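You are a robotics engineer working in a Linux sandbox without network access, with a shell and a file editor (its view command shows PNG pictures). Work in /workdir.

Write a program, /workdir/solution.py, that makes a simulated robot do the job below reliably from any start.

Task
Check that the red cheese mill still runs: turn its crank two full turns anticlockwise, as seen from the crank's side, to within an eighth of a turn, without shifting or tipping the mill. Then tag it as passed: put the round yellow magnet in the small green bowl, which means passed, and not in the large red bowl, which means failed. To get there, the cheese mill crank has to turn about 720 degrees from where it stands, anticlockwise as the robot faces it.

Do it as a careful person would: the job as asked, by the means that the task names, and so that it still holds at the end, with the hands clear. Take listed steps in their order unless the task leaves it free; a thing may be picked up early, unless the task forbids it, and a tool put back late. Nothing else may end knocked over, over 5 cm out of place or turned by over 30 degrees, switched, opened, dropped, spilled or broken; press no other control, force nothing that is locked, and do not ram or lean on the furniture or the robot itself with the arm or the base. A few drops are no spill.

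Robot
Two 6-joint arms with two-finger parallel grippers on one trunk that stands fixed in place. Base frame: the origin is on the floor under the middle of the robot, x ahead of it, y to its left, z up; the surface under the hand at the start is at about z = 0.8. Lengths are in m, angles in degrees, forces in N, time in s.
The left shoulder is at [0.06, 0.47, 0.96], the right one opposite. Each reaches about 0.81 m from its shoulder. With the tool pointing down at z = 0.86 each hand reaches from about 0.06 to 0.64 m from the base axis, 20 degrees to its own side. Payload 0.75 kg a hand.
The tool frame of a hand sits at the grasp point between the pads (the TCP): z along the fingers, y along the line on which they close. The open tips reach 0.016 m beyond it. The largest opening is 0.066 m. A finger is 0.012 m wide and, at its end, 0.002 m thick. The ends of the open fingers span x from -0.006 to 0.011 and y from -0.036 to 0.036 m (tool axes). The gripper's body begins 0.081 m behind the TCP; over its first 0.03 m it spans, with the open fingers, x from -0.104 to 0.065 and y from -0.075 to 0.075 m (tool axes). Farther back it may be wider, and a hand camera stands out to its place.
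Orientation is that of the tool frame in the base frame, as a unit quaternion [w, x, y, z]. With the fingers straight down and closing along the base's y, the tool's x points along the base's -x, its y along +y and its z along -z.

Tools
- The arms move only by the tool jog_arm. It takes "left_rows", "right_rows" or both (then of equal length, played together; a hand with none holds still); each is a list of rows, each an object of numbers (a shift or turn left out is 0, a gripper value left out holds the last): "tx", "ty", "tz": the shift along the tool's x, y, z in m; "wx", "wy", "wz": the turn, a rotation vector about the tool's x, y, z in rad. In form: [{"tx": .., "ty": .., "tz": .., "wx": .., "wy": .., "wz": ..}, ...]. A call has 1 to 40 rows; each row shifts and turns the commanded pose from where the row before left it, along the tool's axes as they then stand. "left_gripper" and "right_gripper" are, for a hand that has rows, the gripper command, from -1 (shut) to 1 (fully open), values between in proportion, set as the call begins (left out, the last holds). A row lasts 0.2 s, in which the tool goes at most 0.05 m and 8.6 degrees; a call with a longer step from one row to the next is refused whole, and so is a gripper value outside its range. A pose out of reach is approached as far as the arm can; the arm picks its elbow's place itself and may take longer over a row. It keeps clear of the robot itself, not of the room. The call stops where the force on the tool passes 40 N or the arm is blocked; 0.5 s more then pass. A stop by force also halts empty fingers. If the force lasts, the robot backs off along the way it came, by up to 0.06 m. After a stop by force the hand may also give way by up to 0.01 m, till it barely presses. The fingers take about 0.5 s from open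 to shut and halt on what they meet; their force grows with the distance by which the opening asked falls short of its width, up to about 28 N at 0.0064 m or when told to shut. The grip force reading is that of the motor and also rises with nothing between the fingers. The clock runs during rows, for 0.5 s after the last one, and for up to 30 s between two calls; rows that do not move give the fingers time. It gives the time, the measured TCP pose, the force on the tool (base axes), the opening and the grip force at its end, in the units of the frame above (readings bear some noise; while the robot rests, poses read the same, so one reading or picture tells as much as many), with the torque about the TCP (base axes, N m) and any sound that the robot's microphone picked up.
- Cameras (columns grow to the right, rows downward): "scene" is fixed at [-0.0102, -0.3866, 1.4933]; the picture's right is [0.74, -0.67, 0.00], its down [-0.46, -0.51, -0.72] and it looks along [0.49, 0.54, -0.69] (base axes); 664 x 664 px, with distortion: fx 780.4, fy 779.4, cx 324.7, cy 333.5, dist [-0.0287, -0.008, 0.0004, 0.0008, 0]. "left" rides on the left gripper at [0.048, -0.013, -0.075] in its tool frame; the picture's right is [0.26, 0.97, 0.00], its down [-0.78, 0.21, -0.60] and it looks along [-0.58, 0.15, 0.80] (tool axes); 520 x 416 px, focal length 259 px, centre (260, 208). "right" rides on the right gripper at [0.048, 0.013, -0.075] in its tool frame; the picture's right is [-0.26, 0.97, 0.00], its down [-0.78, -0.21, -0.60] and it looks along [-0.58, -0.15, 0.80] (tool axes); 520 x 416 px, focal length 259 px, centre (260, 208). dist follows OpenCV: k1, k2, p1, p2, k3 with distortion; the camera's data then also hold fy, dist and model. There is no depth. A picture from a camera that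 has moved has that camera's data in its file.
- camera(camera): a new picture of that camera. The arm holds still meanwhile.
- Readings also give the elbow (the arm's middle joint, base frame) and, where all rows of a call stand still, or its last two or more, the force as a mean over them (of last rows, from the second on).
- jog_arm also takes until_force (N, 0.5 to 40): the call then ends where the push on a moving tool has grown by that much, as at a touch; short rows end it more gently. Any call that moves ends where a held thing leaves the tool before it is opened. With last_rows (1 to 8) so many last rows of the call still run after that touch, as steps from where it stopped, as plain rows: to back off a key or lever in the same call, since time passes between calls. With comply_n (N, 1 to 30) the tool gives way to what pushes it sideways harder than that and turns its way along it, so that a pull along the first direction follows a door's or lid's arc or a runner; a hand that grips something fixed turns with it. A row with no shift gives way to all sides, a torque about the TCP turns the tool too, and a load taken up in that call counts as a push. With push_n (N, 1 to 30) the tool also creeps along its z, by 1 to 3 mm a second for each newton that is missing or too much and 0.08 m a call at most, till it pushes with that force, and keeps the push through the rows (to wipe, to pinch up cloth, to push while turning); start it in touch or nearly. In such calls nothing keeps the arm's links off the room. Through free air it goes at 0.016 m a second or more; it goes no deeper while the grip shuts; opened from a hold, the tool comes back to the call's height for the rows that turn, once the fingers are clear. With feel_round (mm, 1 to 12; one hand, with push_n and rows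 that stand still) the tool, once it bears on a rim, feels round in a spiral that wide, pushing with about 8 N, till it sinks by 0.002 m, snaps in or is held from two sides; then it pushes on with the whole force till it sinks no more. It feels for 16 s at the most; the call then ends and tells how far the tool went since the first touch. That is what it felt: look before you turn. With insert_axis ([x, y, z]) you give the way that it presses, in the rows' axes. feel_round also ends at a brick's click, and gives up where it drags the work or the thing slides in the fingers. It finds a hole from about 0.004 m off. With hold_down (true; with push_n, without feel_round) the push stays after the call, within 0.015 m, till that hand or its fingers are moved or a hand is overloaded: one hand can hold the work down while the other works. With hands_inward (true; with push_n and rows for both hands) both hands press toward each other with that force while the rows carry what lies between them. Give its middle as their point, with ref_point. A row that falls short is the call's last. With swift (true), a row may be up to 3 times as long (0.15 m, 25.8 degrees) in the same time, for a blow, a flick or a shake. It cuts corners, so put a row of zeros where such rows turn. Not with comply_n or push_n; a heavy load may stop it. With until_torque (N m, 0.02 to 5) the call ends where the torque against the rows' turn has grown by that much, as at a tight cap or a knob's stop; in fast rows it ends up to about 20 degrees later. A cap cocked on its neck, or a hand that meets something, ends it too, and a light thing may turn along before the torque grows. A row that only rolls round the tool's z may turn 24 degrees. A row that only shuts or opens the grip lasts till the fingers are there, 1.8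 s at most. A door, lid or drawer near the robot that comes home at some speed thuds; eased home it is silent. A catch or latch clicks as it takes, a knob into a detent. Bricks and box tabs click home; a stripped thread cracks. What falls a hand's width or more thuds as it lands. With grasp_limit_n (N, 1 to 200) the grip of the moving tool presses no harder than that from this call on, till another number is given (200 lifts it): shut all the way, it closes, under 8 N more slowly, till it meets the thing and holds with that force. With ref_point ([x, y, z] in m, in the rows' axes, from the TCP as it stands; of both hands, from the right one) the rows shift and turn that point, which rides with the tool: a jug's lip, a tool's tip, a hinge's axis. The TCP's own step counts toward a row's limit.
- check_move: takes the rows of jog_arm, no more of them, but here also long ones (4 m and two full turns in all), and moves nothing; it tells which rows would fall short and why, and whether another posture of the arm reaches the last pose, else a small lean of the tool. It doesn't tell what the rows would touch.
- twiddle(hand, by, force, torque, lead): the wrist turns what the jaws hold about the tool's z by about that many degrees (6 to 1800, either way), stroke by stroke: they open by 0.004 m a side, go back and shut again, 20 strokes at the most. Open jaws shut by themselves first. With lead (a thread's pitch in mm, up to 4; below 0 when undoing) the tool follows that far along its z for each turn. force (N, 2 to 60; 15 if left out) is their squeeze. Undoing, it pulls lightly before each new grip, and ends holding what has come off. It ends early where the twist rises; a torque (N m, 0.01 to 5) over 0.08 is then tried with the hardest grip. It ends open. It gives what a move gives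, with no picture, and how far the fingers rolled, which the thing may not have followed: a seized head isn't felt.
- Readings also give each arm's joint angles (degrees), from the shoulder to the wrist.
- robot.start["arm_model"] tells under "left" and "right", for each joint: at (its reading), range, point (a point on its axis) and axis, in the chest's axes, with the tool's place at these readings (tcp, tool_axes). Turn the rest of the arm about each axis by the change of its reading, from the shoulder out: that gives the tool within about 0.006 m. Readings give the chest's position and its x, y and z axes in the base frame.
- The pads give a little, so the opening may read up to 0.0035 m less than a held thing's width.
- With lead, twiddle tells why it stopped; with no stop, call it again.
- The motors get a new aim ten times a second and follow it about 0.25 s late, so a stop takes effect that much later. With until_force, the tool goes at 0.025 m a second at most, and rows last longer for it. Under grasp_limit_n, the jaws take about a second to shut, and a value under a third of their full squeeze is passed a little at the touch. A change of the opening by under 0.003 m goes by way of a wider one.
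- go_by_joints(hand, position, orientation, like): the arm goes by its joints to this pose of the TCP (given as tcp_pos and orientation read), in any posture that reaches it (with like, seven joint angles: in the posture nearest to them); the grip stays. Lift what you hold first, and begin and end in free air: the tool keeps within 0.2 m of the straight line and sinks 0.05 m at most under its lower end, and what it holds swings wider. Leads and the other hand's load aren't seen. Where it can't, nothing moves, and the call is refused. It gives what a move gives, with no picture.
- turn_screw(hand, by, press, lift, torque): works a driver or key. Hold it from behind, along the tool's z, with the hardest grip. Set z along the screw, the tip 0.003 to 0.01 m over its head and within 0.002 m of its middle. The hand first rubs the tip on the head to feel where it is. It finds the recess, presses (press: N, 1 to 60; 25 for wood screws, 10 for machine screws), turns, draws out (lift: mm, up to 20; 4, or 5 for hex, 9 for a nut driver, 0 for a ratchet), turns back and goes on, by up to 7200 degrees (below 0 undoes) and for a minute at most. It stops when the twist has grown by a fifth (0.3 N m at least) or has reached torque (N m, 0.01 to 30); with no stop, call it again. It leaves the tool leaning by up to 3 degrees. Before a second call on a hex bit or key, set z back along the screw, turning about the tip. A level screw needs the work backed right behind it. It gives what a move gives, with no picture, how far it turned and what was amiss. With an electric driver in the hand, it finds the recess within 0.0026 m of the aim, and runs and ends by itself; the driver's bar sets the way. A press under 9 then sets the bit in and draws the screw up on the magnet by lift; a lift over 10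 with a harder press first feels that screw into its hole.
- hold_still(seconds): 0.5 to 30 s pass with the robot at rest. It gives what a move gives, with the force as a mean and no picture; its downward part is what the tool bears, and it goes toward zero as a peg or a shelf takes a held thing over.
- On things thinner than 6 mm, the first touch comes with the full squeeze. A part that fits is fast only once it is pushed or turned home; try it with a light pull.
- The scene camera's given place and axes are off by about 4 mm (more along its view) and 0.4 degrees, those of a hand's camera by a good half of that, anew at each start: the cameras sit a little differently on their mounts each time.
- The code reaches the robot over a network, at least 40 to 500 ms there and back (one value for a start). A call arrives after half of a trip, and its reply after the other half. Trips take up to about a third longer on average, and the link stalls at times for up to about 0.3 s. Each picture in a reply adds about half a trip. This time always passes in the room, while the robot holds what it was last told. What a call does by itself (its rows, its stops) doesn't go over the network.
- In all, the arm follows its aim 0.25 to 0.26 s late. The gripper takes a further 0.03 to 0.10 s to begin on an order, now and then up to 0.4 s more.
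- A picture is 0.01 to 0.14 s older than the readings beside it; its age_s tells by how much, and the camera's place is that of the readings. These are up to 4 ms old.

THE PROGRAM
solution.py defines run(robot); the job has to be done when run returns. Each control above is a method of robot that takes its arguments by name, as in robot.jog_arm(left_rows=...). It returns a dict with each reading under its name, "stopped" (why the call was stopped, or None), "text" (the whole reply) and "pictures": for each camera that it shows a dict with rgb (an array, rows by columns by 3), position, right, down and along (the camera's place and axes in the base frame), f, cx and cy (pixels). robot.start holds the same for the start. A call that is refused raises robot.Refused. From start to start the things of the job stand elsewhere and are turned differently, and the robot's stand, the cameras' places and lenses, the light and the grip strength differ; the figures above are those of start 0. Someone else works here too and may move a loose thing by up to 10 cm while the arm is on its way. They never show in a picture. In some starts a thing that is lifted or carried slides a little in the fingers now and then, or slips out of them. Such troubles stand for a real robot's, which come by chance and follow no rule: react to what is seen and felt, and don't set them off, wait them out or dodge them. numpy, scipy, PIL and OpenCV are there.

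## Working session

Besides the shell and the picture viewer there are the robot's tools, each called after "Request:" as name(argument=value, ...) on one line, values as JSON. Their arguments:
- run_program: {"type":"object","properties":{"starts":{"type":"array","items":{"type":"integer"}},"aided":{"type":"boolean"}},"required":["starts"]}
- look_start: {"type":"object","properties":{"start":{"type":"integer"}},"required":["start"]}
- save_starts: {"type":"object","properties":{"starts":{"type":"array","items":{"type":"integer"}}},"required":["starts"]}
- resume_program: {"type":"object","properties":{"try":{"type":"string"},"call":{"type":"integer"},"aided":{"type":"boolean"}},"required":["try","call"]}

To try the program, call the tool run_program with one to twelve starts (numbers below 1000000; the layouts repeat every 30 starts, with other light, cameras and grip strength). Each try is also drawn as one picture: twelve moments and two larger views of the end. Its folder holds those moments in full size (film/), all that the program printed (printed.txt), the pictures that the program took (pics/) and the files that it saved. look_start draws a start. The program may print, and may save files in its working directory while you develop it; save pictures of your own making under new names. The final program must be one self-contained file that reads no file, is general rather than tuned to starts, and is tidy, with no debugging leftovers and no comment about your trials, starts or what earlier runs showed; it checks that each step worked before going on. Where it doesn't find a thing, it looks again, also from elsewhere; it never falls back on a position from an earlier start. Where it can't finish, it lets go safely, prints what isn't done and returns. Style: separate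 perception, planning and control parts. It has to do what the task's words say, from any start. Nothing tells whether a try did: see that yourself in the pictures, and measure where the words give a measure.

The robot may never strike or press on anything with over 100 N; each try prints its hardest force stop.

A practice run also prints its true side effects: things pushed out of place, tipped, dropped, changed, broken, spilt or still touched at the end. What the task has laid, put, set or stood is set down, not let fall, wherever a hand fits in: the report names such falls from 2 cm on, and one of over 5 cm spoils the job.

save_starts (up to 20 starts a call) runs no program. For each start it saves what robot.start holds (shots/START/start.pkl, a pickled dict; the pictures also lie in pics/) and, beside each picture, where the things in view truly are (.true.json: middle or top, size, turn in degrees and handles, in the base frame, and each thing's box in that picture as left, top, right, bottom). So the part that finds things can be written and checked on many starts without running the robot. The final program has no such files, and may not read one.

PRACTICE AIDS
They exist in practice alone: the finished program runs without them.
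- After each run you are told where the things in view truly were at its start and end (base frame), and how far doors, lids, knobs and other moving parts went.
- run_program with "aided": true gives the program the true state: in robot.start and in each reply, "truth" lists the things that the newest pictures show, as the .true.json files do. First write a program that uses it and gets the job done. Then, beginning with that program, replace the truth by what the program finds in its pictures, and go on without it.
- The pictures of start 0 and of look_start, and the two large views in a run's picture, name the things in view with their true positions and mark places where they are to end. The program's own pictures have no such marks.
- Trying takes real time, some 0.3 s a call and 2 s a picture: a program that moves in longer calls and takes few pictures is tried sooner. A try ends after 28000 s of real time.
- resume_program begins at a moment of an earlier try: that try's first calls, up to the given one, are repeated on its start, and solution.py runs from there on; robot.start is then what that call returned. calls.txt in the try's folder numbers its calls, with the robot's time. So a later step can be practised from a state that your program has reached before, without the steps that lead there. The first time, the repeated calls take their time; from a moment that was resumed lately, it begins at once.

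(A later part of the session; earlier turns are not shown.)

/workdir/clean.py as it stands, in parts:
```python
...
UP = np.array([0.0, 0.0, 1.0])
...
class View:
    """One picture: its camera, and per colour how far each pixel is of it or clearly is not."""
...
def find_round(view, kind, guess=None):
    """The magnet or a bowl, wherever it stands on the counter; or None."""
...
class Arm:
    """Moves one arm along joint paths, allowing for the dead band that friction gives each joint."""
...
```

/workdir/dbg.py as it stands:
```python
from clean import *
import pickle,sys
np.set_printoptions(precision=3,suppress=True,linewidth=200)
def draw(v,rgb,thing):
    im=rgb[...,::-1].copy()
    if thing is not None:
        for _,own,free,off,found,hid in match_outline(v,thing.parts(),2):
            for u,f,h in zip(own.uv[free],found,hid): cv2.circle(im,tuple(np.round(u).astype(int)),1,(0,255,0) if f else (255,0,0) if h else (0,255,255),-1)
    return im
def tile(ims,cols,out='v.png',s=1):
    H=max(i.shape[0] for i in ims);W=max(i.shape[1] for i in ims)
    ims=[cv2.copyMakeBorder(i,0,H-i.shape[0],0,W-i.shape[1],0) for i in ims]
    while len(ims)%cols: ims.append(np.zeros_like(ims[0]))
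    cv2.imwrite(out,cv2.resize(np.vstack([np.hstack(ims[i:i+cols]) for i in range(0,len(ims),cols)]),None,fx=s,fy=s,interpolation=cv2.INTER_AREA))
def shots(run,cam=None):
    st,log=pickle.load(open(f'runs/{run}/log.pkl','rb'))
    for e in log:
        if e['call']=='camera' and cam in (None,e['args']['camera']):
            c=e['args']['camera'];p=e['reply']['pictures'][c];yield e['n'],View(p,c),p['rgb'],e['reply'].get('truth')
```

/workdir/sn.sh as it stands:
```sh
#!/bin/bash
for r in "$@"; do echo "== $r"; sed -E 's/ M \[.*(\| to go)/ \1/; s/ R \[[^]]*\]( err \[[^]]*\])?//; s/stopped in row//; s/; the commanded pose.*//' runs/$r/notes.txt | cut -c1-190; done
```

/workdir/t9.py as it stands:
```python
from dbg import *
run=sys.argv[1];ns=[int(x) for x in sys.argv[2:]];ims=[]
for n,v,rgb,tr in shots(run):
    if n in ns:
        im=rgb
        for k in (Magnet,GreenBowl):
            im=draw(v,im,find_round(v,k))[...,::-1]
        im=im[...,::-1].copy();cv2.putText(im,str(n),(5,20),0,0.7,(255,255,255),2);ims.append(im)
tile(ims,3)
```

View /workdir/v.png

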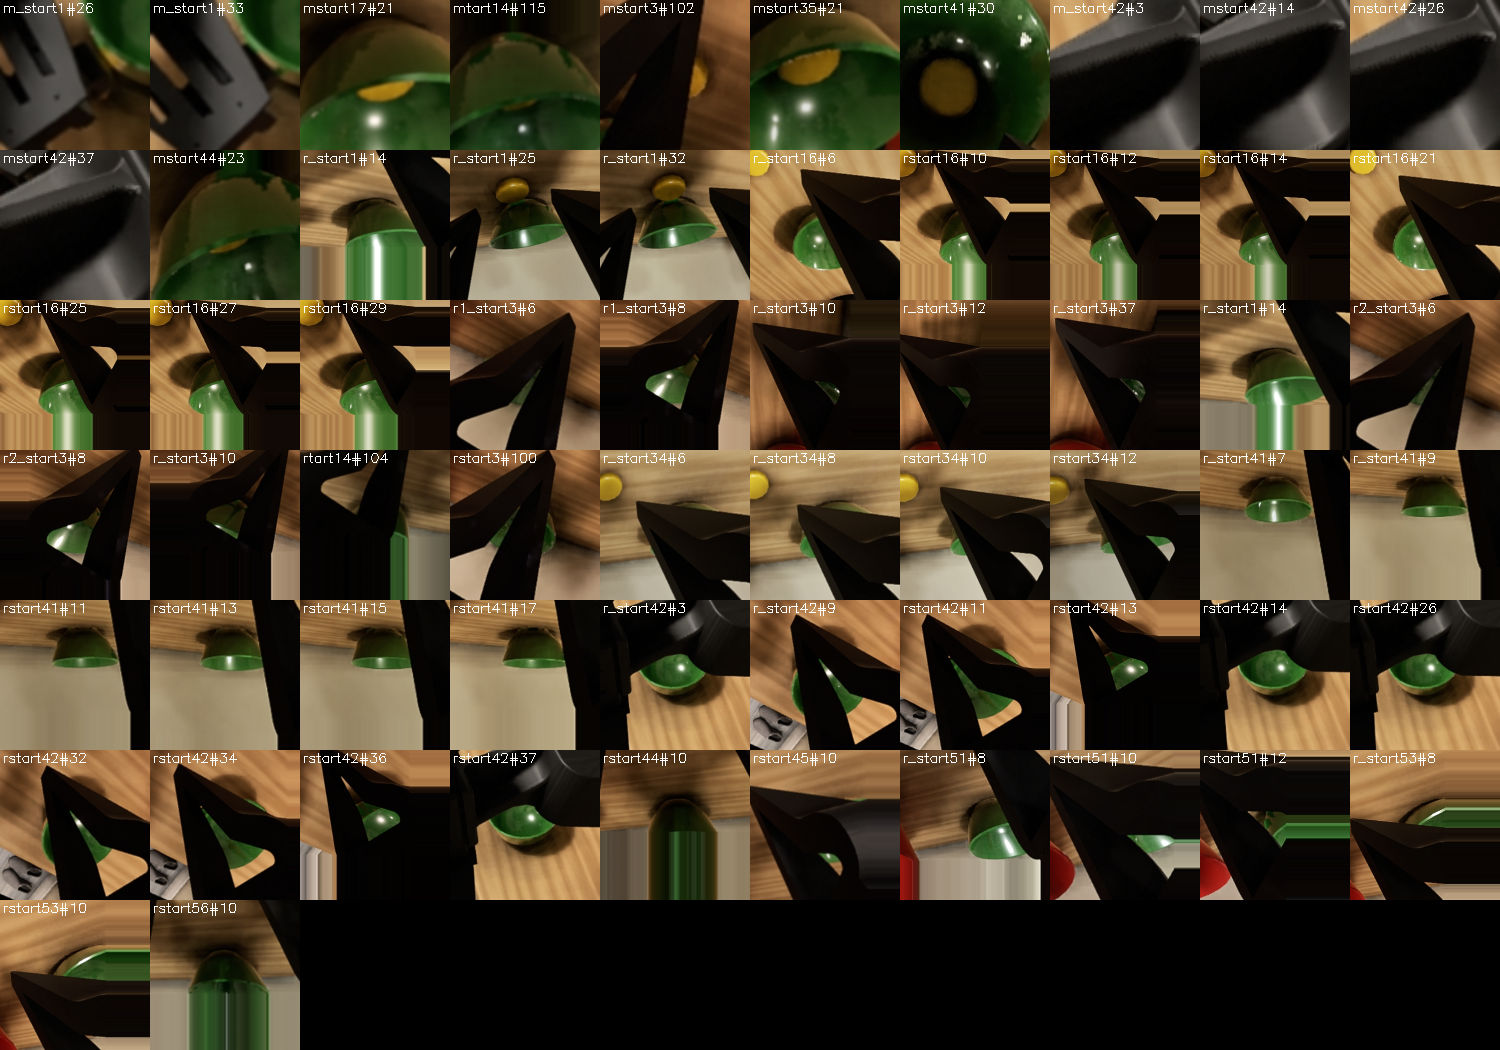

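Request:
run_program(starts=[42,72,41,47,60,69,86,83], aided=true)

```text
start 42: the program ran to its end; ended at 143 s after 61 calls; force stops 0; side effects: none; picture: runs/015_start42/film.png
truly, at the start (base frame, m): cheese mill crank middle [0.432, 0.2, 0.9], turned to -0.0 degrees (shut 0.0, open 360.0); fridge magnet middle [0.398, 0.128, 0.804], turned -147.0 degrees; ramekin middle [0.35, -0.017, 0.821], turned 70.0 degrees; rotary cheese mill middle [0.51, 0.194, 0.923], turned 180.0 degrees; mixing bowl middle [0.49, -0.175, 0.836], turned 90.0 degrees
truly, at the end (base frame, m): cheese mill crank middle [0.432, 0.2, 0.9], turned to -0.0 degrees (shut 0.0, open 360.0); fridge magnet middle [0.344, -0.012, 0.808], turned 138.0 degrees; ramekin middle [0.349, -0.017, 0.821], turned 72.0 degrees; rotary cheese mill middle [0.51, 0.194, 0.923], turned 180.0 degrees; mixing bowl middle [0.49, -0.175, 0.836], turned 90.0 degrees
truly, parts that move: cheese mill crank turns from 0 (shut) to 360 (open) degrees: -0 at the start, -0 to -0 on the way, -0 at the end; dog walking cupboard door turns from 0 (shut) to 88 (open) degrees: 0 at the start, 0 to 0 on the way, 0 at the end
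Done: the crank has turned 0 degrees and the magnet lies in the green bowl.

start 72: the program ran to its end; ended at 172 s after 62 calls; force stops 0; side effects: none; picture: runs/015_start72/film.png
truly, at the start (base frame, m): cheese mill crank middle [0.432, 0.2, 0.9], turned to -0.0 degrees (shut 0.0, open 360.0); fridge magnet middle [0.398, 0.128, 0.804], turned -147.0 degrees; ramekin middle [0.35, -0.017, 0.821], turned 70.0 degrees; mixing bowl middle [0.49, -0.175, 0.836], turned 90.0 degrees; rotary cheese mill middle [0.51, 0.194, 0.923], turned -180.0 degrees
truly, at the end (base frame, m): cheese mill crank middle [0.433, 0.2, 0.9], turned to -0.0 degrees (shut 0.0, open 360.0); fridge magnet middle [0.438, 0.169, 0.805], turned -164.0 degrees; ramekin middle [0.35, -0.017, 0.821], turned 70.0 degrees; rotary cheese mill middle [0.511, 0.194, 0.923], turned -180.0 degrees; mixing bowl middle [0.49, -0.175, 0.836], turned 90.0 degrees
truly, parts that move: cheese mill crank turns from 0 (shut) to 360 (open) degrees: -0 at the start, -0 to -0 on the way, -0 at the end; dog walking cupboard door turns from 0 (shut) to 88 (open) degrees: 0 at the start, 0 to 0 on the way, 0 at the end
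Not done: the crank is turned, but the magnet is not in the green bowl (neither arm reaches both the magnet and the green bowl).

start 41: the program ran to its end; ended at 73 s after 34 calls; force stops 0; side effects: none; picture: runs/015_start41/film.png
truly, at the start (base frame, m): cheese mill crank middle [0.432, 0.2, 0.9], turned to -0.0 degrees (shut 0.0, open 360.0); fridge magnet middle [0.29, -0.085, 0.804], turned -146.0 degrees; ramekin middle [0.528, 0.035, 0.821], turned -25.0 degrees; rotary cheese mill middle [0.51, 0.194, 0.923], turned -180.0 degrees; mixing bowl middle [0.49, -0.169, 0.836], turned 90.0 degrees
truly, at the end (base frame, m): fridge magnet middle [0.53, 0.036, 0.808], turned 35.0 degrees; ramekin middle [0.527, 0.032, 0.821], turned -30.0 degrees; rotary cheese mill middle [0.51, 0.194, 0.923], turned -180.0 degrees; mixing bowl middle [0.49, -0.169, 0.836], turned 90.0 degrees
truly, parts that move: cheese mill crank turns from 0 (shut) to 360 (open) degrees: -0 at the start, -0 to -0 on the way, -0 at the end; dog walking cupboard door turns from 0 (shut) to 88 (open) degrees: 0 at the start, 0 to 0 on the way, 0 at the end
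Done: the crank has turned 0 degrees and the magnet lies in the green bowl.

start 47: the program ran to its end; ended at 54 s after 25 calls; force stops 0; side effects: none; picture: runs/015_start47/film.png
truly, at the start (base frame, m): cheese mill crank middle [0.432, 0.2, 0.9], turned to -0.0 degrees (shut 0.0, open 360.0); fridge magnet middle [0.434, 0.01, 0.804], turned 30.0 degrees; ramekin middle [0.591, 0.026, 0.821], turned -136.0 degrees; rotary cheese mill middle [0.51, 0.194, 0.923], turned 180.0 degrees; mixing bowl middle [0.564, -0.23, 0.836], turned 90.0 degrees
truly, at the end (base frame, m): cheese mill crank middle [0.432, 0.2, 0.9], turned to -0.0 degrees (shut 0.0, open 360.0); fridge magnet middle [0.589, 0.025, 0.808], turned 3.0 degrees; ramekin middle [0.591, 0.026, 0.821], turned -137.0 degrees; rotary cheese mill middle [0.51, 0.194, 0.923], turned 180.0 degrees
truly, parts that move: cheese mill crank turns from 0 (shut) to 360 (open) degrees: -0 at the start, -0 to -0 on the way, -0 at the end; dog walking cupboard door turns from 0 (shut) to 88 (open) degrees: 0 at the start, 0 to 0 on the way, 0 at the end
Done: the crank has turned 0 degrees and the magnet lies in the green bowl.

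start 60: the program ran to its end; ended at 66 s after 27 calls; force stops 0; side effects: none; picture: runs/015_start60/film.png
truly, at the start (base frame, m): cheese mill crank middle [0.432, 0.15, 0.9], turned to -0.0 degrees (shut 0.0, open 360.0); fridge magnet middle [0.404, -0.176, 0.804], turned 76.0 degrees; ramekin middle [0.494, -0.135, 0.821], turned 176.0 degrees; rotary cheese mill middle [0.51, 0.144, 0.923], turned -180.0 degrees; mixing bowl middle [0.49, -0.374, 0.836], turned 90.0 degrees
truly, at the end (base frame, m): cheese mill crank middle [0.432, 0.15, 0.9], turned to -0.0 degrees (shut 0.0, open 360.0); fridge magnet middle [0.504, -0.135, 0.808], turned -119.0 degrees; ramekin middle [0.497, -0.135, 0.821], turned 179.0 degrees; rotary cheese mill middle [0.51, 0.144, 0.923], turned -180.0 degrees; mixing bowl middle [0.49, -0.374, 0.836], turned 90.0 degrees
truly, parts that move: cheese mill crank turns from 0 (shut) to 360 (open) degrees: -0 at the start, -0 to -0 on the way, -0 at the end
Done: the crank has turned 0 degrees and the magnet lies in the green bowl.

start 69: the program ran to its end; ended at 52 s after 25 calls; force stops 0; side effects: none; picture: runs/015_start69/film.png
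truly, at the start (base frame, m): cheese mill crank middle [0.432, 0.15, 0.9], turned to -0.0 degrees (shut 0.0, open 360.0); fridge magnet middle [0.352, -0.261, 0.804], turned 92.0 degrees; ramekin middle [0.443, -0.217, 0.821], turned 79.0 degrees; rotary cheese mill middle [0.51, 0.144, 0.923], turned 180.0 degrees; mixing bowl middle [0.49, -0.455, 0.836], turned 90.0 degrees
truly, at the end (base frame, m): cheese mill crank middle [0.432, 0.15, 0.9], turned to -0.0 degrees (shut 0.0, open 360.0); fridge magnet middle [0.437, -0.214, 0.808], turned 129.0 degrees; ramekin middle [0.439, -0.216, 0.821], turned 77.0 degrees; rotary cheese mill middle [0.51, 0.144, 0.923], turned 180.0 degrees; mixing bowl middle [0.49, -0.455, 0.836], turned 90.0 degrees
truly, parts that move: cheese mill crank turns from 0 (shut) to 360 (open) degrees: -0 at the start, -0 to -0 on the way, -0 at the end
Done: the crank has turned 0 degrees and the magnet lies in the green bowl.

start 86: the program ran to its end; ended at 56 s after 25 calls; force stops 0; side effects: none; picture: runs/015_start86/film.png
truly, at the start (base frame, m): cheese mill crank middle [0.432, 0.15, 0.9], turned to -0.0 degrees (shut 0.0, open 360.0); fridge magnet middle [0.43, -0.064, 0.804], turned -179.0 degrees; ramekin middle [0.537, -0.091, 0.821], turned -54.0 degrees; rotary cheese mill middle [0.51, 0.144, 0.923], turned 180.0 degrees; mixing bowl middle [0.554, -0.28, 0.836], turned 90.0 degrees
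truly, at the end (base frame, m): cheese mill crank middle [0.432, 0.15, 0.9], turned to -0.0 degrees (shut 0.0, open 360.0); fridge magnet middle [0.536, -0.086, 0.808], turned 0.0 degrees; ramekin middle [0.537, -0.091, 0.821], turned -55.0 degrees; rotary cheese mill middle [0.51, 0.144, 0.923], turned 180.0 degrees
truly, parts that move: cheese mill crank turns from 0 (shut) to 360 (open) degrees: -0 at the start, -0 to -0 on the way, -0 at the end; dog walking cupboard door turns from 0 (shut) to 88 (open) degrees: 0 at the start, 0 to 0 on the way, 0 at the end
Done: the crank has turned 0 degrees and the magnet lies in the green bowl.

start 83: the program ran to its end; ended at 48 s after 23 calls; force stops 0; side effects: none; picture: runs/015_start83/film.png
truly, at the start (base frame, m): cheese mill crank middle [0.482, 0.15, 0.9], turned to -0.0 degrees (shut 0.0, open 360.0); fridge magnet middle [0.416, -0.147, 0.804], turned -115.0 degrees; ramekin middle [0.484, -0.027, 0.821], turned -167.0 degrees; rotary cheese mill middle [0.56, 0.144, 0.923], turned 180.0 degrees; mixing bowl middle [0.54, -0.211, 0.836], turned 90.0 degrees
truly, at the end (base frame, m): cheese mill crank middle [0.482, 0.15, 0.9], turned to -0.0 degrees (shut 0.0, open 360.0); fridge magnet middle [0.481, -0.022, 0.808], turned -89.0 degrees; ramekin middle [0.476, -0.025, 0.821], turned -171.0 degrees; rotary cheese mill middle [0.56, 0.144, 0.923], turned 180.0 degrees
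truly, parts that move: cheese mill crank turns from 0 (shut) to 360 (open) degrees: -0 at the start, -0 to -0 on the way, -0 at the end; dog walking cupboard door turns from 0 (shut) to 88 (open) degrees: 0 at the start, 0 to 0 on the way, 0 at the end
Done: the crank has turned 0 degrees and the magnet lies in the green bowl.
```

```bash
cd /workdir && ./sn.sh 015_start72 015_start42; grep -n -i -E "moved|slip|someone" runs/015_start72/*.txt | head
```

```text
== 015_start72
#3 t=6 scene GreenBowl,RedBowl off [0. 0. 0.] w 0.0659 G [ 0.35  -0.015] err [0. 2.] 
  reach R None az 60 lean -10 merit -1 room 171 cost 5
#5 t=14 right GreenBowl,Magnet,MillBody,RedBowl off [0. 0. 0.] w 0.0659 M [0.395 0.126] err [-3. -2.] G [ 0.346 -0.012] err [-4.  5.] 
  reach R Magnet az 30 lean -35 merit -20 room 18 cost 5
  reach R GreenBowl az 60 lean 0 merit -13 room 62 cost 13
  reach L Magnet az -160 lean 25 merit -10 room 28 cost 4
  reach L GreenBowl az -60 lean 0 merit -13 room 46 cost 13
  #7 grip 0.054 -> 0.054 [0.1966 0.3015 1.0996] [5.1, -9.3, 7.1]
  reach L Magnet az -160 lean 25 merit -10 room 28 cost 4
#9 t=31 left Magnet off [-6.  6. 10.] w 0.054 | to go tool [ 1. -7. 78.] dz -70 F [-7.6, 13.2, 1.1] z 0.8976 
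#11 t=34 left Magnet off [-2.  8.  7.] w 0.054 | to go tool [ 4.  0. 37.] dz -32 F [0.6, -2.4, 5.3] z 0.8555 
#13 t=37 left Magnet off [0. 8. 2.] w 0.054 | to go tool [ 2.  3. 11.] dz -9 F [-2.3, 1.2, 5.3] z 0.8285 
  #14 touch [0.3839 0.1336 0.8195] [-2.9, 3.1, 5.1] 
  #15 grip 0.0 -> 0.0001 [0.3858 0.1317 0.8217] [0.1, -3.1, 7.9]
  FAILED the magnet is not in the fingers
  #18 grip 0.066 -> 0.0659 [0.1969 0.3028 1.1034] [6.0, -7.1, 5.6]
#19 t=51 scene GreenBowl,RedBowl off [0. 8. 2.] w 0.0659 M [0.395 0.126] err [-10. -12.] G [ 0.35  -0.015] err [0. 2.] 
  reach R None az 60 lean -10 merit -1 room 171 cost 5
#22 t=59 right GreenBowl,Magnet,MillBody,RedBowl off [0. 0. 0.] w 0.0659 M [0.403 0.134] err [-2. -4.] G [ 0.347 -0.014] err [-3.  3.] 
  reach R Magnet az 30 lean -40 merit -22 room 17 cost 6
  reach R GreenBowl az 60 lean 0 merit -13 room 60 cost 13
  reach L Magnet az -150 lean 30 merit -13 room 28 cost 4
  reach L GreenBowl az -60 lean 0 merit -13 room 46 cost 13
  #24 grip 0.054 -> 0.0537 [0.1986 0.3007 1.1035] [-2.7, 3.8, -0.6]
  reach L Magnet az -150 lean 30 merit -13 room 28 cost 4
#26 t=79 left GreenBowl,Magnet off [-8.  7.  8.] w 0.0537 | to go tool [  1. -12.  79.] dz -68 F [-6.6, 13.2, 1.1] z 0.8928 
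#28 t=82 left Magnet off [-5. 10.  5.] w 0.0537 | to go tool [ 3. -1. 38.] dz -31 F [0.0, -2.6, 6.5] z 0.8532 
#30 t=84 left Magnet off [-2. 11.  3.] w 0.0537 | to go tool [2. 1. 9.] dz -7 F [1.1, -2.1, 6.0] z 0.8267 
  #31 touch [0.3889 0.1396 0.8172] [-0.5, -0.3, 5.7] 
  #32 grip 0.0 -> 0.0 [0.3891 0.1401 0.8162] [0.8, -3.2, 4.1]
  FAILED the magnet is not in the fingers
  #35 grip 0.066 -> 0.0658 [0.1978 0.3028 1.1036] [6.6, -7.4, 5.8]
#36 t=98 scene GreenBowl,Magnet,RedBowl off [-2. 11.  3.] w 0.0658 M [0.429 0.171] err [2. 1.] G [ 0.35  -0.015] err [0. 2.] 
  no reach Magnet
  reach R GreenBowl az 60 lean 0 merit -13 room 57 cost 13
  reach L Magnet az 20 lean -50 merit -35 room 11 cost 7
  reach L GreenBowl az -60 lean 0 merit -13 room 45 cost 13
  #37 grip 0.054 -> 0.0541 [0.1974 0.3031 1.1034] [4.8, -4.6, 4.6]
  reach L Magnet az 20 lean -50 merit -35 room 11 cost 7
#39 t=114 left Magnet,MillBody off [-17.   1.  -8.] w 0.0541 | to go tool [21. -5. 86.] dz -71 F [-2.5, 7.9, 4.4] z 0.8811 
#41 t=116 left Magnet,MillBody off [-13.   3. -11.] w 0.0541 | to go tool [ 2.  3. 96.] dz -63 F [-2.6, 13.6, 3.1] z 0.8702 
#43 t=120 left Magnet,MillBody off [ -6.   6. -11.] w 0.0541 | to go tool [-4.  2. 41.] dz -24 F [-5.5, 9.6, 6.2] z 0.8313 
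#45 t=122 left Magnet,MillBody off [-3.  7. -9.] w 0.0541 | to go tool [-2.  2. 13.] dz -7 F [-8.0, 10.3, 5.5] z 0.8156 
  #46 touch [0.4094 0.168  0.8137] [-10.4, 9.2, 10.3] 
  #47 grip 0.0 -> 0.0 [0.4101 0.1682 0.8133] [-9.3, 11.6, 8.2]
  FAILED the magnet is not in the fingers
  #50 grip 0.066 -> 0.066 [0.198  0.3053 1.1016] [7.4, -6.4, 5.0]
#51 t=135 scene GreenBowl,Magnet,RedBowl off [-3.  7. -9.] w 0.066 M [0.44  0.171] err [2. 2.] G [ 0.35  -0.015] err [0. 2.] 
  no reach Magnet
  reach R GreenBowl az 60 lean 0 merit -13 room 57 cost 13
  no reach Magnet
  reach L GreenBowl az -60 lean 0 merit -13 room 45 cost 13
  FAILED neither arm reaches both the magnet and the green bowl
  #53 grip 0.066 -> 0.066 [0.1983 0.3031 1.101 ] [-4.0, 6.5, -6.5]
#54 t=144 scene GreenBowl,Magnet,RedBowl off [-3.  7. -9.] w 0.066 M [0.439 0.171] err [1. 2.] G [ 0.35  -0.015] err [0. 2.] 
  no reach Magnet
  reach R GreenBowl az 60 lean 0 merit -13 room 57 cost 13
  no reach Magnet
  reach L GreenBowl az -60 lean 0 merit -13 room 45 cost 13
  FAILED neither arm reaches both the magnet and the green bowl
  #56 grip 0.066 -> 0.066 [0.2004 0.2984 1.1004] [-3.6, 7.2, -7.4]
#57 t=154 scene GreenBowl,Magnet,RedBowl off [-3.  7. -9.] w 0.066 M [0.439 0.17 ] err [1. 1.] G [ 0.35  -0.015] err [0. 2.] 
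  no reach Magnet
  reach R GreenBowl az 60 lean 0 merit -13 room 57 cost 13
  no reach Magnet
  reach L GreenBowl az -60 lean 0 merit -13 room 45 cost 13
  FAILED neither arm reaches both the magnet and the green bowl
  #59 grip 0.066 -> 0.066 [0.1994 0.2993 1.1012] [5.9, -8.5, 6.8]
#60 t=164 scene GreenBowl,Magnet,RedBowl off [-3.  7. -9.] w 0.066 M [0.439 0.17 ] err [1. 1.] G [ 0.35  -0.015] err [0. 2.] 
  no reach Magnet
  reach R GreenBowl az 60 lean 0 merit -13 room 57 cost 13
  no reach Magnet
  reach L GreenBowl az -60 lean 0 merit -13 room 45 cost 13
  FAILED neither arm reaches both the magnet and the green bowl
  #62 grip 0.066 -> 0.066 [0.1989 0.2998 1.1004] [5.0, -4.0, 7.0]
  FAILED neither arm reaches both the magnet and the green bowl
cpu 58.580582811
== 015_start42
#3 t=6 scene MillBody,RedBowl off [0. 0. 0.] w 0.066 
  reach R None az 40 lean -10 merit -1 room 34 cost 5
#5 t=12 right Magnet,RedBowl off [0. 0. 0.] w 0.066 M [0.406 0.135] err [8. 7.] 
  reach R None az 30 lean -20 merit -1 room 76 cost 7
#7 t=15 right RedBowl off [0. 0. 0.] w 0.066 M [0.406 0.135] err [8. 7.] 
  reach R None az 50 lean -20 merit -1 room 66 cost 7
#9 t=19 right Magnet,MillBody off [0. 0. 0.] w 0.066 M [0.399 0.132] err [1. 4.] 
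  reach R None az 40 lean -10 merit -1 room 174 cost 5
#11 t=23 right RedBowl off [0. 0. 0.] w 0.066 M [0.399 0.132] err [1. 4.] 
  reach R None az 60 lean -10 merit -1 room 162 cost 5
#13 t=28 right GreenBowl,Magnet,MillBody off [0. 0. 0.] w 0.066 M [0.399 0.132] err [1. 4.] G [ 0.349 -0.009] err [-1.  8.] 
  reach R Magnet az 30 lean -40 merit -23 room 16 cost 6
  reach R GreenBowl az 60 lean 0 merit -13 room 62 cost 13
  reach L Magnet az -160 lean 30 merit -11 room 27 cost 4
  reach L GreenBowl az -60 lean 0 merit -13 room 46 cost 13
  #15 grip 0.054 -> 0.0541 [0.1947 0.3018 1.0999] [3.6, -2.0, -1.2]
  reach L Magnet az -160 lean 30 merit -11 room 27 cost 4
#17 t=47 left Magnet off [-13.   0.   8.] w 0.0541 | to go tool [-8. -4. 74.] dz -68 F [-3.2, 6.2, 3.7] z 0.8927 
#19 t=50 left Magnet off [-13.   0.  -5.] w 0.0541 | to go tool [ -7. -65.  43.] dz -41 F [-0.1, -2.3, 6.4] z 0.8525 
  reach L Magnet az -170 lean 30 merit -12 room 23 cost 5
#21 t=55 left Magnet off [-16.   1.   5.] w 0.0541 | to go tool [ 4. -1. 77.] dz -64 F [6.7, -12.0, -4.4] z 0.8862 
#23 t=58 left Magnet off [-12.   2.   2.] w 0.0541 | to go tool [ 1.  0. 40.] dz -34 F [-0.7, -1.3, 6.7] z 0.853 
#25 t=61 left Magnet off [-9.  2. -2.] w 0.0541 | to go tool [-1. -0. 14.] dz -12 F [-7.0, 7.5, 5.0] z 0.8269 
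  #26 touch [0.353  0.1955 0.8216] [-6.7, 7.5, 5.7] 
  #27 grip 0.0 -> 0.0 [0.3544 0.1952 0.8209] [-5.7, 9.7, 3.7]
  FAILED the magnet is not in the fingers
  #30 grip 0.066 -> 0.0658 [0.1987 0.3019 1.1025] [6.1, -4.6, 1.8]
#31 t=76 scene Magnet,MillBody,RedBowl off [-9.  2. -2.] w 0.0658 M [0.38  0.201] err [0. 8.] G [ 0.349 -0.009] err [-1.  8.] 
  reach R None az 60 lean -10 merit -1 room 175 cost 5
#34 t=83 right GreenBowl,Magnet,MillBody,RedBowl off [0. 0. 0.] w 0.066 M [0.38  0.196] err [-0.  3.] G [ 0.347 -0.007] err [-3. 10.] 
  no reach Magnet
  reach R GreenBowl az 60 lean 0 merit -13 room 64 cost 13
  reach L Magnet az 10 lean -40 merit -14 room 29 cost 6
  reach L GreenBowl az -60 lean 0 merit -13 room 47 cost 13
  #36 grip 0.054 -> 0.0536 [0.199  0.3005 1.1024] [-4.3, 6.1, -6.3]
  reach L Magnet az 10 lean -40 merit -14 room 29 cost 6
#38 t=101 left Magnet,MillBody off [-9.  0. -6.] w 0.0536 | to go tool [ 9.  1. 88.] dz -73 F [0.8, -0.6, 6.1] z 0.8867 
#40 t=104 left Magnet,MillBody off [-2.  2. -6.] w 0.0536 | to go tool [-10.   1.  37.] dz -22 F [0.2, -2.4, 6.3] z 0.8352 
#42 t=106 left Magnet,MillBody off [-2.  2. -6.] w 0.0536 | to go tool [-3.  1. 33.] dz -23 F [-1.6, 0.0, -7.5] z 0.8366 
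#44 t=108 left Magnet,MillBody off [ 0.  2. -6.] w 0.0536 | to go tool [-3.  3. 12.] dz -7 F [-6.1, 8.9, 5.5] z 0.8204 
#46 t=109 left Magnet,MillBody off [ 1.  3. -6.] w 0.0536 | to go tool [-2.  0. 10.] dz -6 F [5.4, -9.2, -5.2] z 0.8194 
  #47 touch [0.3698 0.1972 0.82  ] [-1.6, -0.6, 0.7] 
  #48 grip 0.0 -> 0.0281 [0.3703 0.1969 0.82  ] [-0.4, -2.9, 0.0]
  reach L GreenBowl az -60 lean 0 merit -13 room 52 cost 13
#51 t=121 left GreenBowl,RedBowl off [ -8. -13.   1.] w 0.0281 | to go tool [ -7. -14.  76.] dz -76 F [6.6, -11.4, 3.9] z 0.9176 
#53 t=123 left GreenBowl,RedBowl off [ -8. -13.  -1.] w 0.0281 | to go tool [ 2.  2. 85.] dz -85 F [-14.3, 27.7, -4.0] z 0.9245 
#55 t=126 left GreenBowl,RedBowl off [ -7. -13.  -1.] w 0.0281 | to go tool [ 1. -2. 60.] dz -60 F [1.1, -3.2, 6.8] z 0.8999 
  #57 grip 0.036 -> 0.0362 [ 0.3407 -0.0209  0.8364] [1.0, -2.2, 4.2]
#59 t=136 left GreenBowl,Magnet,RedBowl off [ -8. -13.  -1.] w 0.0362 | to go tool [ 0.  1. 73.] dz -73 F [9.4, -16.9, -2.3] z 0.9131 TAGGED
  #61 grip 0.066 -> 0.066 [0.1937 0.3048 1.0986] [5.7, -6.3, 3.6]
cpu 28.688674851
```

```bash
cd /workdir && python3 t9.py 015_start72 9 11 13 28 30 45; ls runs/015_start72 runs/015_start72/film; sed -n 10,20p runs/015_start72/calls.txt | cut -c1-200
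```

```text
runs/015_start72:
calls.txt
film
film.png
log.pkl
notes.txt
pics
printed.txt
solution.py

runs/015_start72/film:
00_0s.png
01_14s.png
02_31s.png
03_50s.png
04_59s.png
05_84s.png
06_97s.png
07_114s.png
08_134s.png
09_145s.png
10_154s.png
11_172s.png
10 34.3 s jog_arm
11 34.4 s camera
12 36.6 s jog_arm
13 36.8 s camera
14 39.4 s jog_arm
15 41.3 s jog_arm
16 42.7 s jog_arm
17 49.5 s jog_arm
18 51.2 s jog_arm
19 51.4 s camera
20 55.2 s jog_arm
```

View /workdir/v.png

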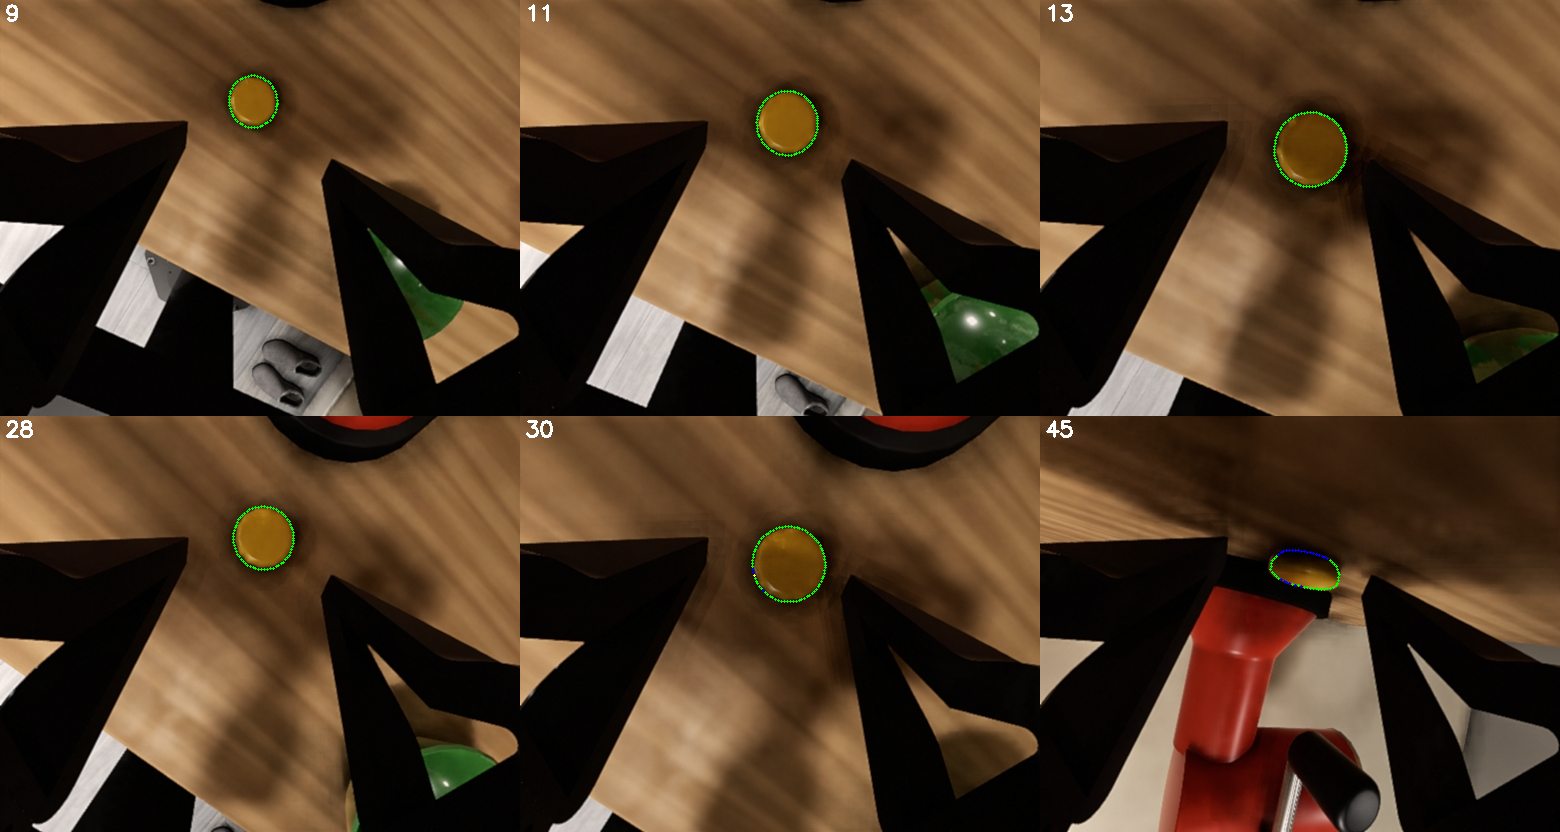

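```bash
cd /workdir && (cat clean.py; cat <<'EOF'

def run(robot):
    np.set_printoptions(precision=1, suppress=True)
    a = Arm(robot, "left") if "arm_model" in robot.start else None
    rep = robot.start
    def show(tag):
        r = robot.camera(camera="left"); v = View(r["pictures"]["left"], "left")
        m = find_round(v, Magnet)
        w,x,y,z = r["left_orientation"]; R = Rotation.from_quat([x,y,z,w]).as_matrix(); p = np.array(r["left_tcp_pos"])
        t = [t for t in r.get("truth") or [] if "magnet" in t["name"]]
        print(tag, p*1000, r["left_gripper_width"], None if m is None else R.T @ (m.p + 0.0045*UP - p)*1000, t and t[0]["centre"], r["left_wrist_force"])
    show("touch")
    for g in (0.036, 0.032, 0.029, 0.026, 0.02, 0.0):
        robot.jog_arm(left_rows=[{}]*3, left_gripper=2*g/0.066-1); show(g)
EOF
) > solution.py; python3 - <<'EOF'
import pickle,numpy as np
st,log=pickle.load(open('/workdir/runs/015_start72/log.pkl','rb'))
for e in log:
    if e['n'] in (12,14,15,29,31,32,44,46,47): r=e['reply'];print(e['n'],r['left_tcp_pos'],r['left_orientation'],r['left_joint angles'],r['text'][:300] if e['n']==14 else '')
EOF
```

```text
12 [0.38, 0.1317, 0.8285] [-0.044, 0.961, 0.169, 0.213] [56.9, 30.1, 0.0, 96.9, -31.9, 52.3, -83.5] 
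14 [0.3839, 0.1336, 0.8195] [-0.044, 0.961, 0.17, 0.213] [56.3, 31.2, 0.0, 97.0, -32.3, 51.1, -83.2] clock: 39.4
left_tcp_pos: [0.3839, 0.1336, 0.8195]
left_orientation: [-0.044, 0.961, 0.17, 0.213]
left_wrist_force: [-2.9, 3.1, 5.1]
left_mean force: [-2.74, 2.24, 5.12]
left_torque: [0.26, 0.17, 0.21]
left_gripper_width: 0.054
left_gripper_force: 0.0
left_joint angles: [56.3, 31.2, 0.0, 97.0, -32.3
15 [0.3858, 0.1317, 0.8217] [-0.039, 0.961, 0.168, 0.216] [56.3, 31.0, 0.0, 96.9, -32.7, 50.7, -83.2] 
29 [0.3849, 0.1372, 0.8267] [-0.071, 0.933, 0.249, 0.251] [58.2, 32.8, 0.0, 94.2, -36.4, 58.2, -70.8] 
31 [0.3889, 0.1396, 0.8172] [-0.072, 0.933, 0.249, 0.251] [57.6, 34.0, 0.0, 94.3, -37.0, 57.0, -70.5] 
32 [0.3891, 0.1401, 0.8162] [-0.071, 0.933, 0.248, 0.251] [57.5, 34.0, 0.0, 94.5, -37.0, 56.7, -70.5] 
44 [0.4066, 0.1685, 0.8156] [0.416, -0.161, 0.893, 0.066] [60.1, 33.7, 0.0, 106.9, -68.2, 54.0, 130.7] 
46 [0.4094, 0.168, 0.8137] [0.417, -0.16, 0.892, 0.065] [59.8, 34.1, 0.0, 106.7, -68.7, 53.6, 130.9] 
47 [0.4101, 0.1682, 0.8133] [0.417, -0.162, 0.892, 0.066] [59.7, 34.3, 0.0, 106.4, -68.6, 53.7, 130.9] 
```

Request:
resume_program(try="015_start72", call=14, aided=true)

```text
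start 72: the program crashed; ended at 39 s after 1 calls; force stops 0; side effects: none; picture: runs/016_start72/film.png
truly, at the start (base frame, m): cheese mill crank middle [0.432, 0.2, 0.9], turned to -0.0 degrees (shut 0.0, open 360.0); fridge magnet middle [0.398, 0.128, 0.804], turned -147.0 degrees; ramekin middle [0.35, -0.017, 0.821], turned 70.0 degrees; mixing bowl middle [0.49, -0.175, 0.836], turned 90.0 degrees; rotary cheese mill middle [0.51, 0.194, 0.923], turned -180.0 degrees
truly, at the end (base frame, m): cheese mill crank middle [0.432, 0.2, 0.9], turned to -0.0 degrees (shut 0.0, open 360.0); fridge magnet middle [0.398, 0.128, 0.804], turned -147.0 degrees; ramekin middle [0.35, -0.017, 0.821], turned 70.0 degrees; rotary cheese mill middle [0.51, 0.194, 0.923], turned -180.0 degrees; mixing bowl middle [0.49, -0.175, 0.836], turned 90.0 degrees; dog walking cupboard door middle [0.299, 0.079, 0.42], turned to 0.0 degrees (shut 0.0, open 88.0)
truly, parts that move: cheese mill crank turns from 0 (shut) to 360 (open) degrees: -0 at the start, -0 to -0 on the way, -0 at the end; dog walking cupboard door turns from 0 (shut) to 88 (open) degrees: 0 at the start, 0 to 0 on the way, 0 at the end
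Traceback (most recent call last):
  File "solution.py", line 1354, in run
    show("touch")
    ~~~~^^^^^^^^^
  File "solution.py", line 1351, in show
    w,x,y,z = r["left_orientation"]; R = Rotation.from_quat([x,y,z,w]).as_matrix(); p = np.array(r["left_tcp_pos"])
              ~^^^^^^^^^^^^^^^^^^^^
KeyError: 'left_orientation'
```

```bash
cd /workdir && (cat clean.py; cat <<'EOF'

def run(robot):
    np.set_printoptions(precision=1, suppress=True)
    def show(tag, rep):
        r = robot.camera(camera="left"); v = View(r["pictures"]["left"], "left")
        m = find_round(v, Magnet)
        w,x,y,z = rep["left_orientation"]; R = Rotation.from_quat([x,y,z,w]).as_matrix(); p = np.array(rep["left_tcp_pos"])
        t = [t for t in r.get("truth") or [] if "magnet" in t["name"]]
        print(tag, p*1000, rep["left_gripper_width"], None if m is None else (R.T @ (m.p + 0.0045*UP - p)*1000, (m.p-p)*1000), t and t[0]["centre"], rep["left_wrist_force"])
    show("touch", robot.start)
    for g in (0.036, 0.032, 0.028, 0.024, 0.02, 0.0):
        show(g, robot.jog_arm(left_rows=[{}]*3, left_gripper=2*g/0.066-1))
EOF
) > solution.py
```

```text
(no output)
```

Request:
resume_program(try="015_start72", call=14, aided=true)

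```text
start 72: the program ran to its end; ended at 51 s after 13 calls; force stops 0; side effects: fridge magnet is still touched; picture: runs/017_start72/film.png
truly, at the start (base frame, m): cheese mill crank middle [0.432, 0.2, 0.9], turned to -0.0 degrees (shut 0.0, open 360.0); fridge magnet middle [0.398, 0.128, 0.804], turned -147.0 degrees; ramekin middle [0.35, -0.017, 0.821], turned 70.0 degrees; mixing bowl middle [0.49, -0.175, 0.836], turned 90.0 degrees; rotary cheese mill middle [0.51, 0.194, 0.923], turned -180.0 degrees
truly, at the end (base frame, m): cheese mill crank middle [0.432, 0.2, 0.9], turned to -0.0 degrees (shut 0.0, open 360.0); fridge magnet middle [0.41, 0.137, 0.805], turned -163.0 degrees; ramekin middle [0.35, -0.017, 0.821], turned 70.0 degrees; rotary cheese mill middle [0.51, 0.194, 0.923], turned -180.0 degrees; mixing bowl middle [0.49, -0.175, 0.836], turned 90.0 degrees; dog walking cupboard door middle [0.299, 0.079, 0.42], turned to 0.0 degrees (shut 0.0, open 88.0)
truly, parts that move: cheese mill crank turns from 0 (shut) to 360 (open) degrees: -0 at the start, -0 to -0 on the way, -0 at the end; dog walking cupboard door turns from 0 (shut) to 88 (open) degrees: 0 at the start, 0 to 0 on the way, 0 at the end
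touch [385.  132.7 820.6] 0.054 (array([ 2.6,  2.2, 18.4]), array([ 10.2,   1.6, -20.1])) [0.398, 0.128, 0.804] [-1.2, -0.7, 5.6]
0.036 [384.8 133.  819.4] 0.0361 (array([ 4.5, -0.7, 17.6]), array([ 10.5,   4.8, -18.5])) [0.398, 0.131, 0.805] [1.0, -2.8, 4.5]
0.032 [384.7 133.3 819. ] 0.0321 (array([ 5.3, -2.7, 17.2]), array([ 10.4,   6.8, -17.8])) [0.398, 0.133, 0.805] [-2.1, 1.7, 4.3]
0.028 [384.6 133.5 818.7] 0.0289 (array([ 6.2, -3.7, 16.3]), array([ 10.4,   7.9, -16.7])) [0.397, 0.135, 0.805] [-0.6, 0.1, 4.1]
0.024 [385.1 133.5 819.1] 0.0246 (array([ 9.9, -3.3, 19.3]), array([ 14.9,   9.1, -17.8])) [0.402, 0.136, 0.804] [-1.8, 0.0, 5.3]
0.02 [385.3 133.6 819.2] 0.0229 (array([ 9.3, -2.8, 23.4]), array([ 16.2,   9.1, -21.7])) [0.403, 0.136, 0.804] [-0.4, 0.8, 5.3]
0.0 [385.7 132.8 820.3] 0.0 (array([15.5, -2.2, 23.3]), array([ 21.6,  10.4, -19. ])) [0.41, 0.137, 0.805] [0.7, -1.1, 5.8]
```

```bash
cd /workdir && ls runs/017_start72/pics | head -20; python3 - <<'EOF'
import cv2,glob,numpy as np
fs=sorted(glob.glob('/workdir/runs/017_start72/pics/*left.png'))[-7:]
ims=[]
for f in fs:
    im=cv2.imread(f)[60:260,150:380].astype(float);im=(255*(im/255)**0.55).astype(np.uint8);ims.append(cv2.resize(im,None,fx=1.7,fy=1.7,interpolation=cv2.INTER_CUBIC))
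ims.append(ims[0]*0)
cv2.imwrite('/workdir/v.png',np.vstack([np.hstack(ims[:4]),np.hstack(ims[4:8])]))
EOF
```

```text
022_left.json
022_left.png
024_left.json
024_left.png
027_left.json
027_left.png
029_left.json
029_left.png
031_left.json
031_left.png
034_left.json
034_left.png
036_left.json
036_left.png
```

View /workdir/v.png

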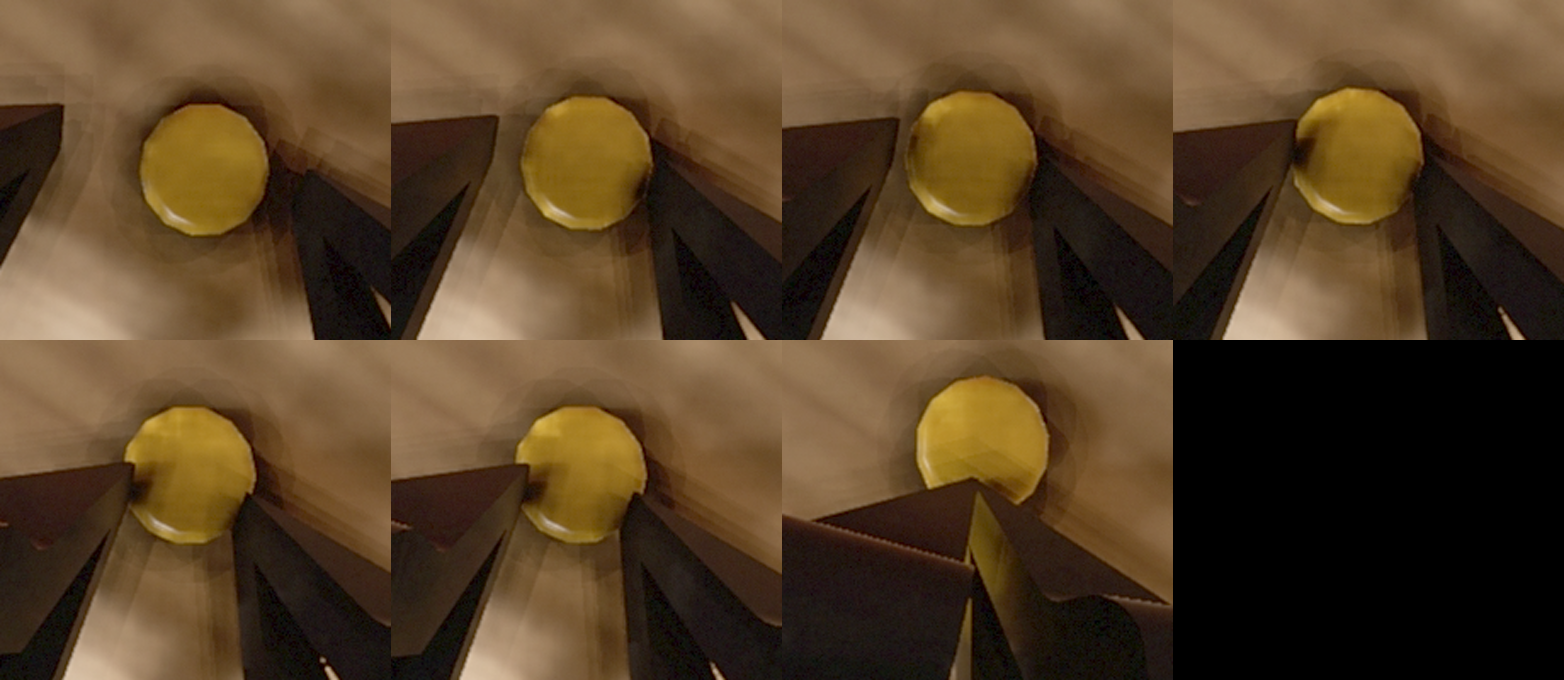

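```bash
cd /workdir && (cat clean.py; cat <<'EOF'

def run(robot):
    np.set_printoptions(precision=1, suppress=True)
    def show(tag, rep):
        r = robot.camera(camera="left"); v = View(r["pictures"]["left"], "left")
        m = find_round(v, Magnet)
        w,x,y,z = rep["left_orientation"]; R = Rotation.from_quat([x,y,z,w]).as_matrix(); p = np.array(rep["left_tcp_pos"])
        t = [t for t in r.get("truth") or [] if "magnet" in t["name"]]
        print(tag, p*1000, rep["left_gripper_width"], None if m is None else (R.T @ (m.p + 0.0045*UP - p)*1000, (m.p-p)*1000), t and t[0]["centre"], rep["left_wrist_force"])
    show("start", robot.start)
    for f in (2, 2, 3, 4, 6, 8):
        show(f, robot.jog_arm(left_rows=[{}]*8, push_n=f))
        show(" after", robot.jog_arm(left_rows=[{}]*1))
    show("narrow", robot.jog_arm(left_rows=[{}]*3, left_gripper=2*0.036/0.066-1))
    show(4, robot.jog_arm(left_rows=[{}]*8, push_n=4))
    show("shut", robot.jog_arm(left_rows=[{}]*8, push_n=4, left_gripper=-1))
EOF
) > solution.py
```

```text
(no output)
```

Request:
resume_program(try="015_start72", call=12, aided=true)

```text
start 72: the program ran to its end; ended at 67 s after 31 calls; force stops 0; side effects: fridge magnet is still touched; picture: runs/018_start72/film.png
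truly, at the start (base frame, m): cheese mill crank middle [0.432, 0.2, 0.9], turned to -0.0 degrees (shut 0.0, open 360.0); fridge magnet middle [0.398, 0.128, 0.804], turned -147.0 degrees; ramekin middle [0.35, -0.017, 0.821], turned 70.0 degrees; mixing bowl middle [0.49, -0.175, 0.836], turned 90.0 degrees; rotary cheese mill middle [0.51, 0.194, 0.923], turned -180.0 degrees
truly, at the end (base frame, m): cheese mill crank middle [0.432, 0.2, 0.9], turned to -0.0 degrees (shut 0.0, open 360.0); fridge magnet middle [0.398, 0.129, 0.805], turned -147.0 degrees; ramekin middle [0.35, -0.017, 0.821], turned 70.0 degrees; rotary cheese mill middle [0.51, 0.194, 0.923], turned -180.0 degrees; mixing bowl middle [0.49, -0.175, 0.836], turned 90.0 degrees; dog walking cupboard door middle [0.299, 0.079, 0.42], turned to 0.0 degrees (shut 0.0, open 88.0)
truly, parts that move: cheese mill crank turns from 0 (shut) to 360 (open) degrees: -0 at the start, -0 to -0 on the way, -0 at the end; dog walking cupboard door turns from 0 (shut) to 88 (open) degrees: 0 at the start, 0 to 0 on the way, 0 at the end
start [381.  131.4 829.1] 0.054 (array([ 3.5,  2.2, 26.1]), array([ 14. ,   3. , -26.7])) [0.398, 0.128, 0.804] [-1.4, -0.2, 5.5]
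2 [384.9 132.8 820.7] 0.054 (array([ 2.6,  2.1, 19.5]), array([ 10.6,   1.8, -21.1])) [0.398, 0.128, 0.804] [-1.2, 0.5, 4.9]
 after [384.9 133.  820.4] 0.054 (array([ 2.8,  2.3, 18.6]), array([ 10.5,   1.6, -20.2])) [0.398, 0.128, 0.804] [-1.5, 0.1, 6.0]
2 [387.6 133.6 814.1] 0.0534 (array([ 3.1,  2.1, 13. ]), array([  8.5,   0.9, -15. ])) [0.398, 0.128, 0.804] [-5.0, 1.3, 11.7]
 after [387.7 133.6 814. ] 0.0534 (array([ 3.2,  2.1, 12.7]), array([  8.4,   0.9, -14.6])) [0.398, 0.128, 0.804] [-4.1, 1.8, 11.5]
3 [387.7 133.6 814. ] 0.0534 (array([ 3. ,  2.1, 13. ]), array([  8.4,   0.9, -15. ])) [0.398, 0.128, 0.804] [-2.4, 0.8, 8.4]
 after [387.6 133.6 814. ] 0.0534 (array([ 3. ,  2.1, 13. ]), array([  8.5,   0.9, -15. ])) [0.398, 0.128, 0.804] [-3.5, 0.9, 8.8]
4 [387.7 133.5 814. ] 0.0533 (array([ 2.9,  2.1, 13.1]), array([  8.4,   1. , -15.1])) [0.398, 0.128, 0.804] [-6.5, 4.1, 9.6]
 after [387.7 133.5 814. ] 0.053 (array([ 3.1,  2.1, 12.8]), array([  8.4,   1. , -14.8])) [0.398, 0.128, 0.804] [-6.3, 3.8, 10.4]
6 [387.8 133.4 813.9] 0.053 (array([ 3. ,  1.8, 12.7]), array([  8.2,   1.1, -14.8])) [0.398, 0.128, 0.804] [-7.8, 4.7, 12.0]
 after [387.8 133.4 813.9] 0.0531 (array([ 3. ,  1.9, 12.7]), array([  8.2,   1. , -14.7])) [0.398, 0.128, 0.804] [-8.7, 4.9, 12.7]
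8 [387.9 133.3 813.9] 0.0526 (array([ 2.9,  1.9, 12.9]), array([  8.2,   1.1, -15. ])) [0.398, 0.128, 0.804] [-8.4, 5.2, 14.4]
 after [387.9 133.3 813.9] 0.0525 (array([ 2.9,  1.9, 12.7]), array([  8.2,   1. , -14.8])) [0.398, 0.128, 0.804] [-8.3, 6.0, 13.9]
narrow [389.  130.9 813.8] 0.0355 (array([ 2.8, -1.2, 13.2]), array([  7.3,   3.8, -15.2])) [0.398, 0.128, 0.804] [-2.0, -2.8, 11.2]
4 [389.  130.9 813.8] 0.0356 (array([ 2.9, -1.2, 13. ]), array([  7.3,   3.8, -15. ])) [0.398, 0.128, 0.804] [-2.3, -2.3, 10.7]
shut [389.3 130.4 813.7] 0.0283 (array([ 2.2, -2.6, 16.2]), array([  7.5,   5.4, -18.2])) [0.398, 0.129, 0.805] [-4.7, 0.7, 10.8]
```

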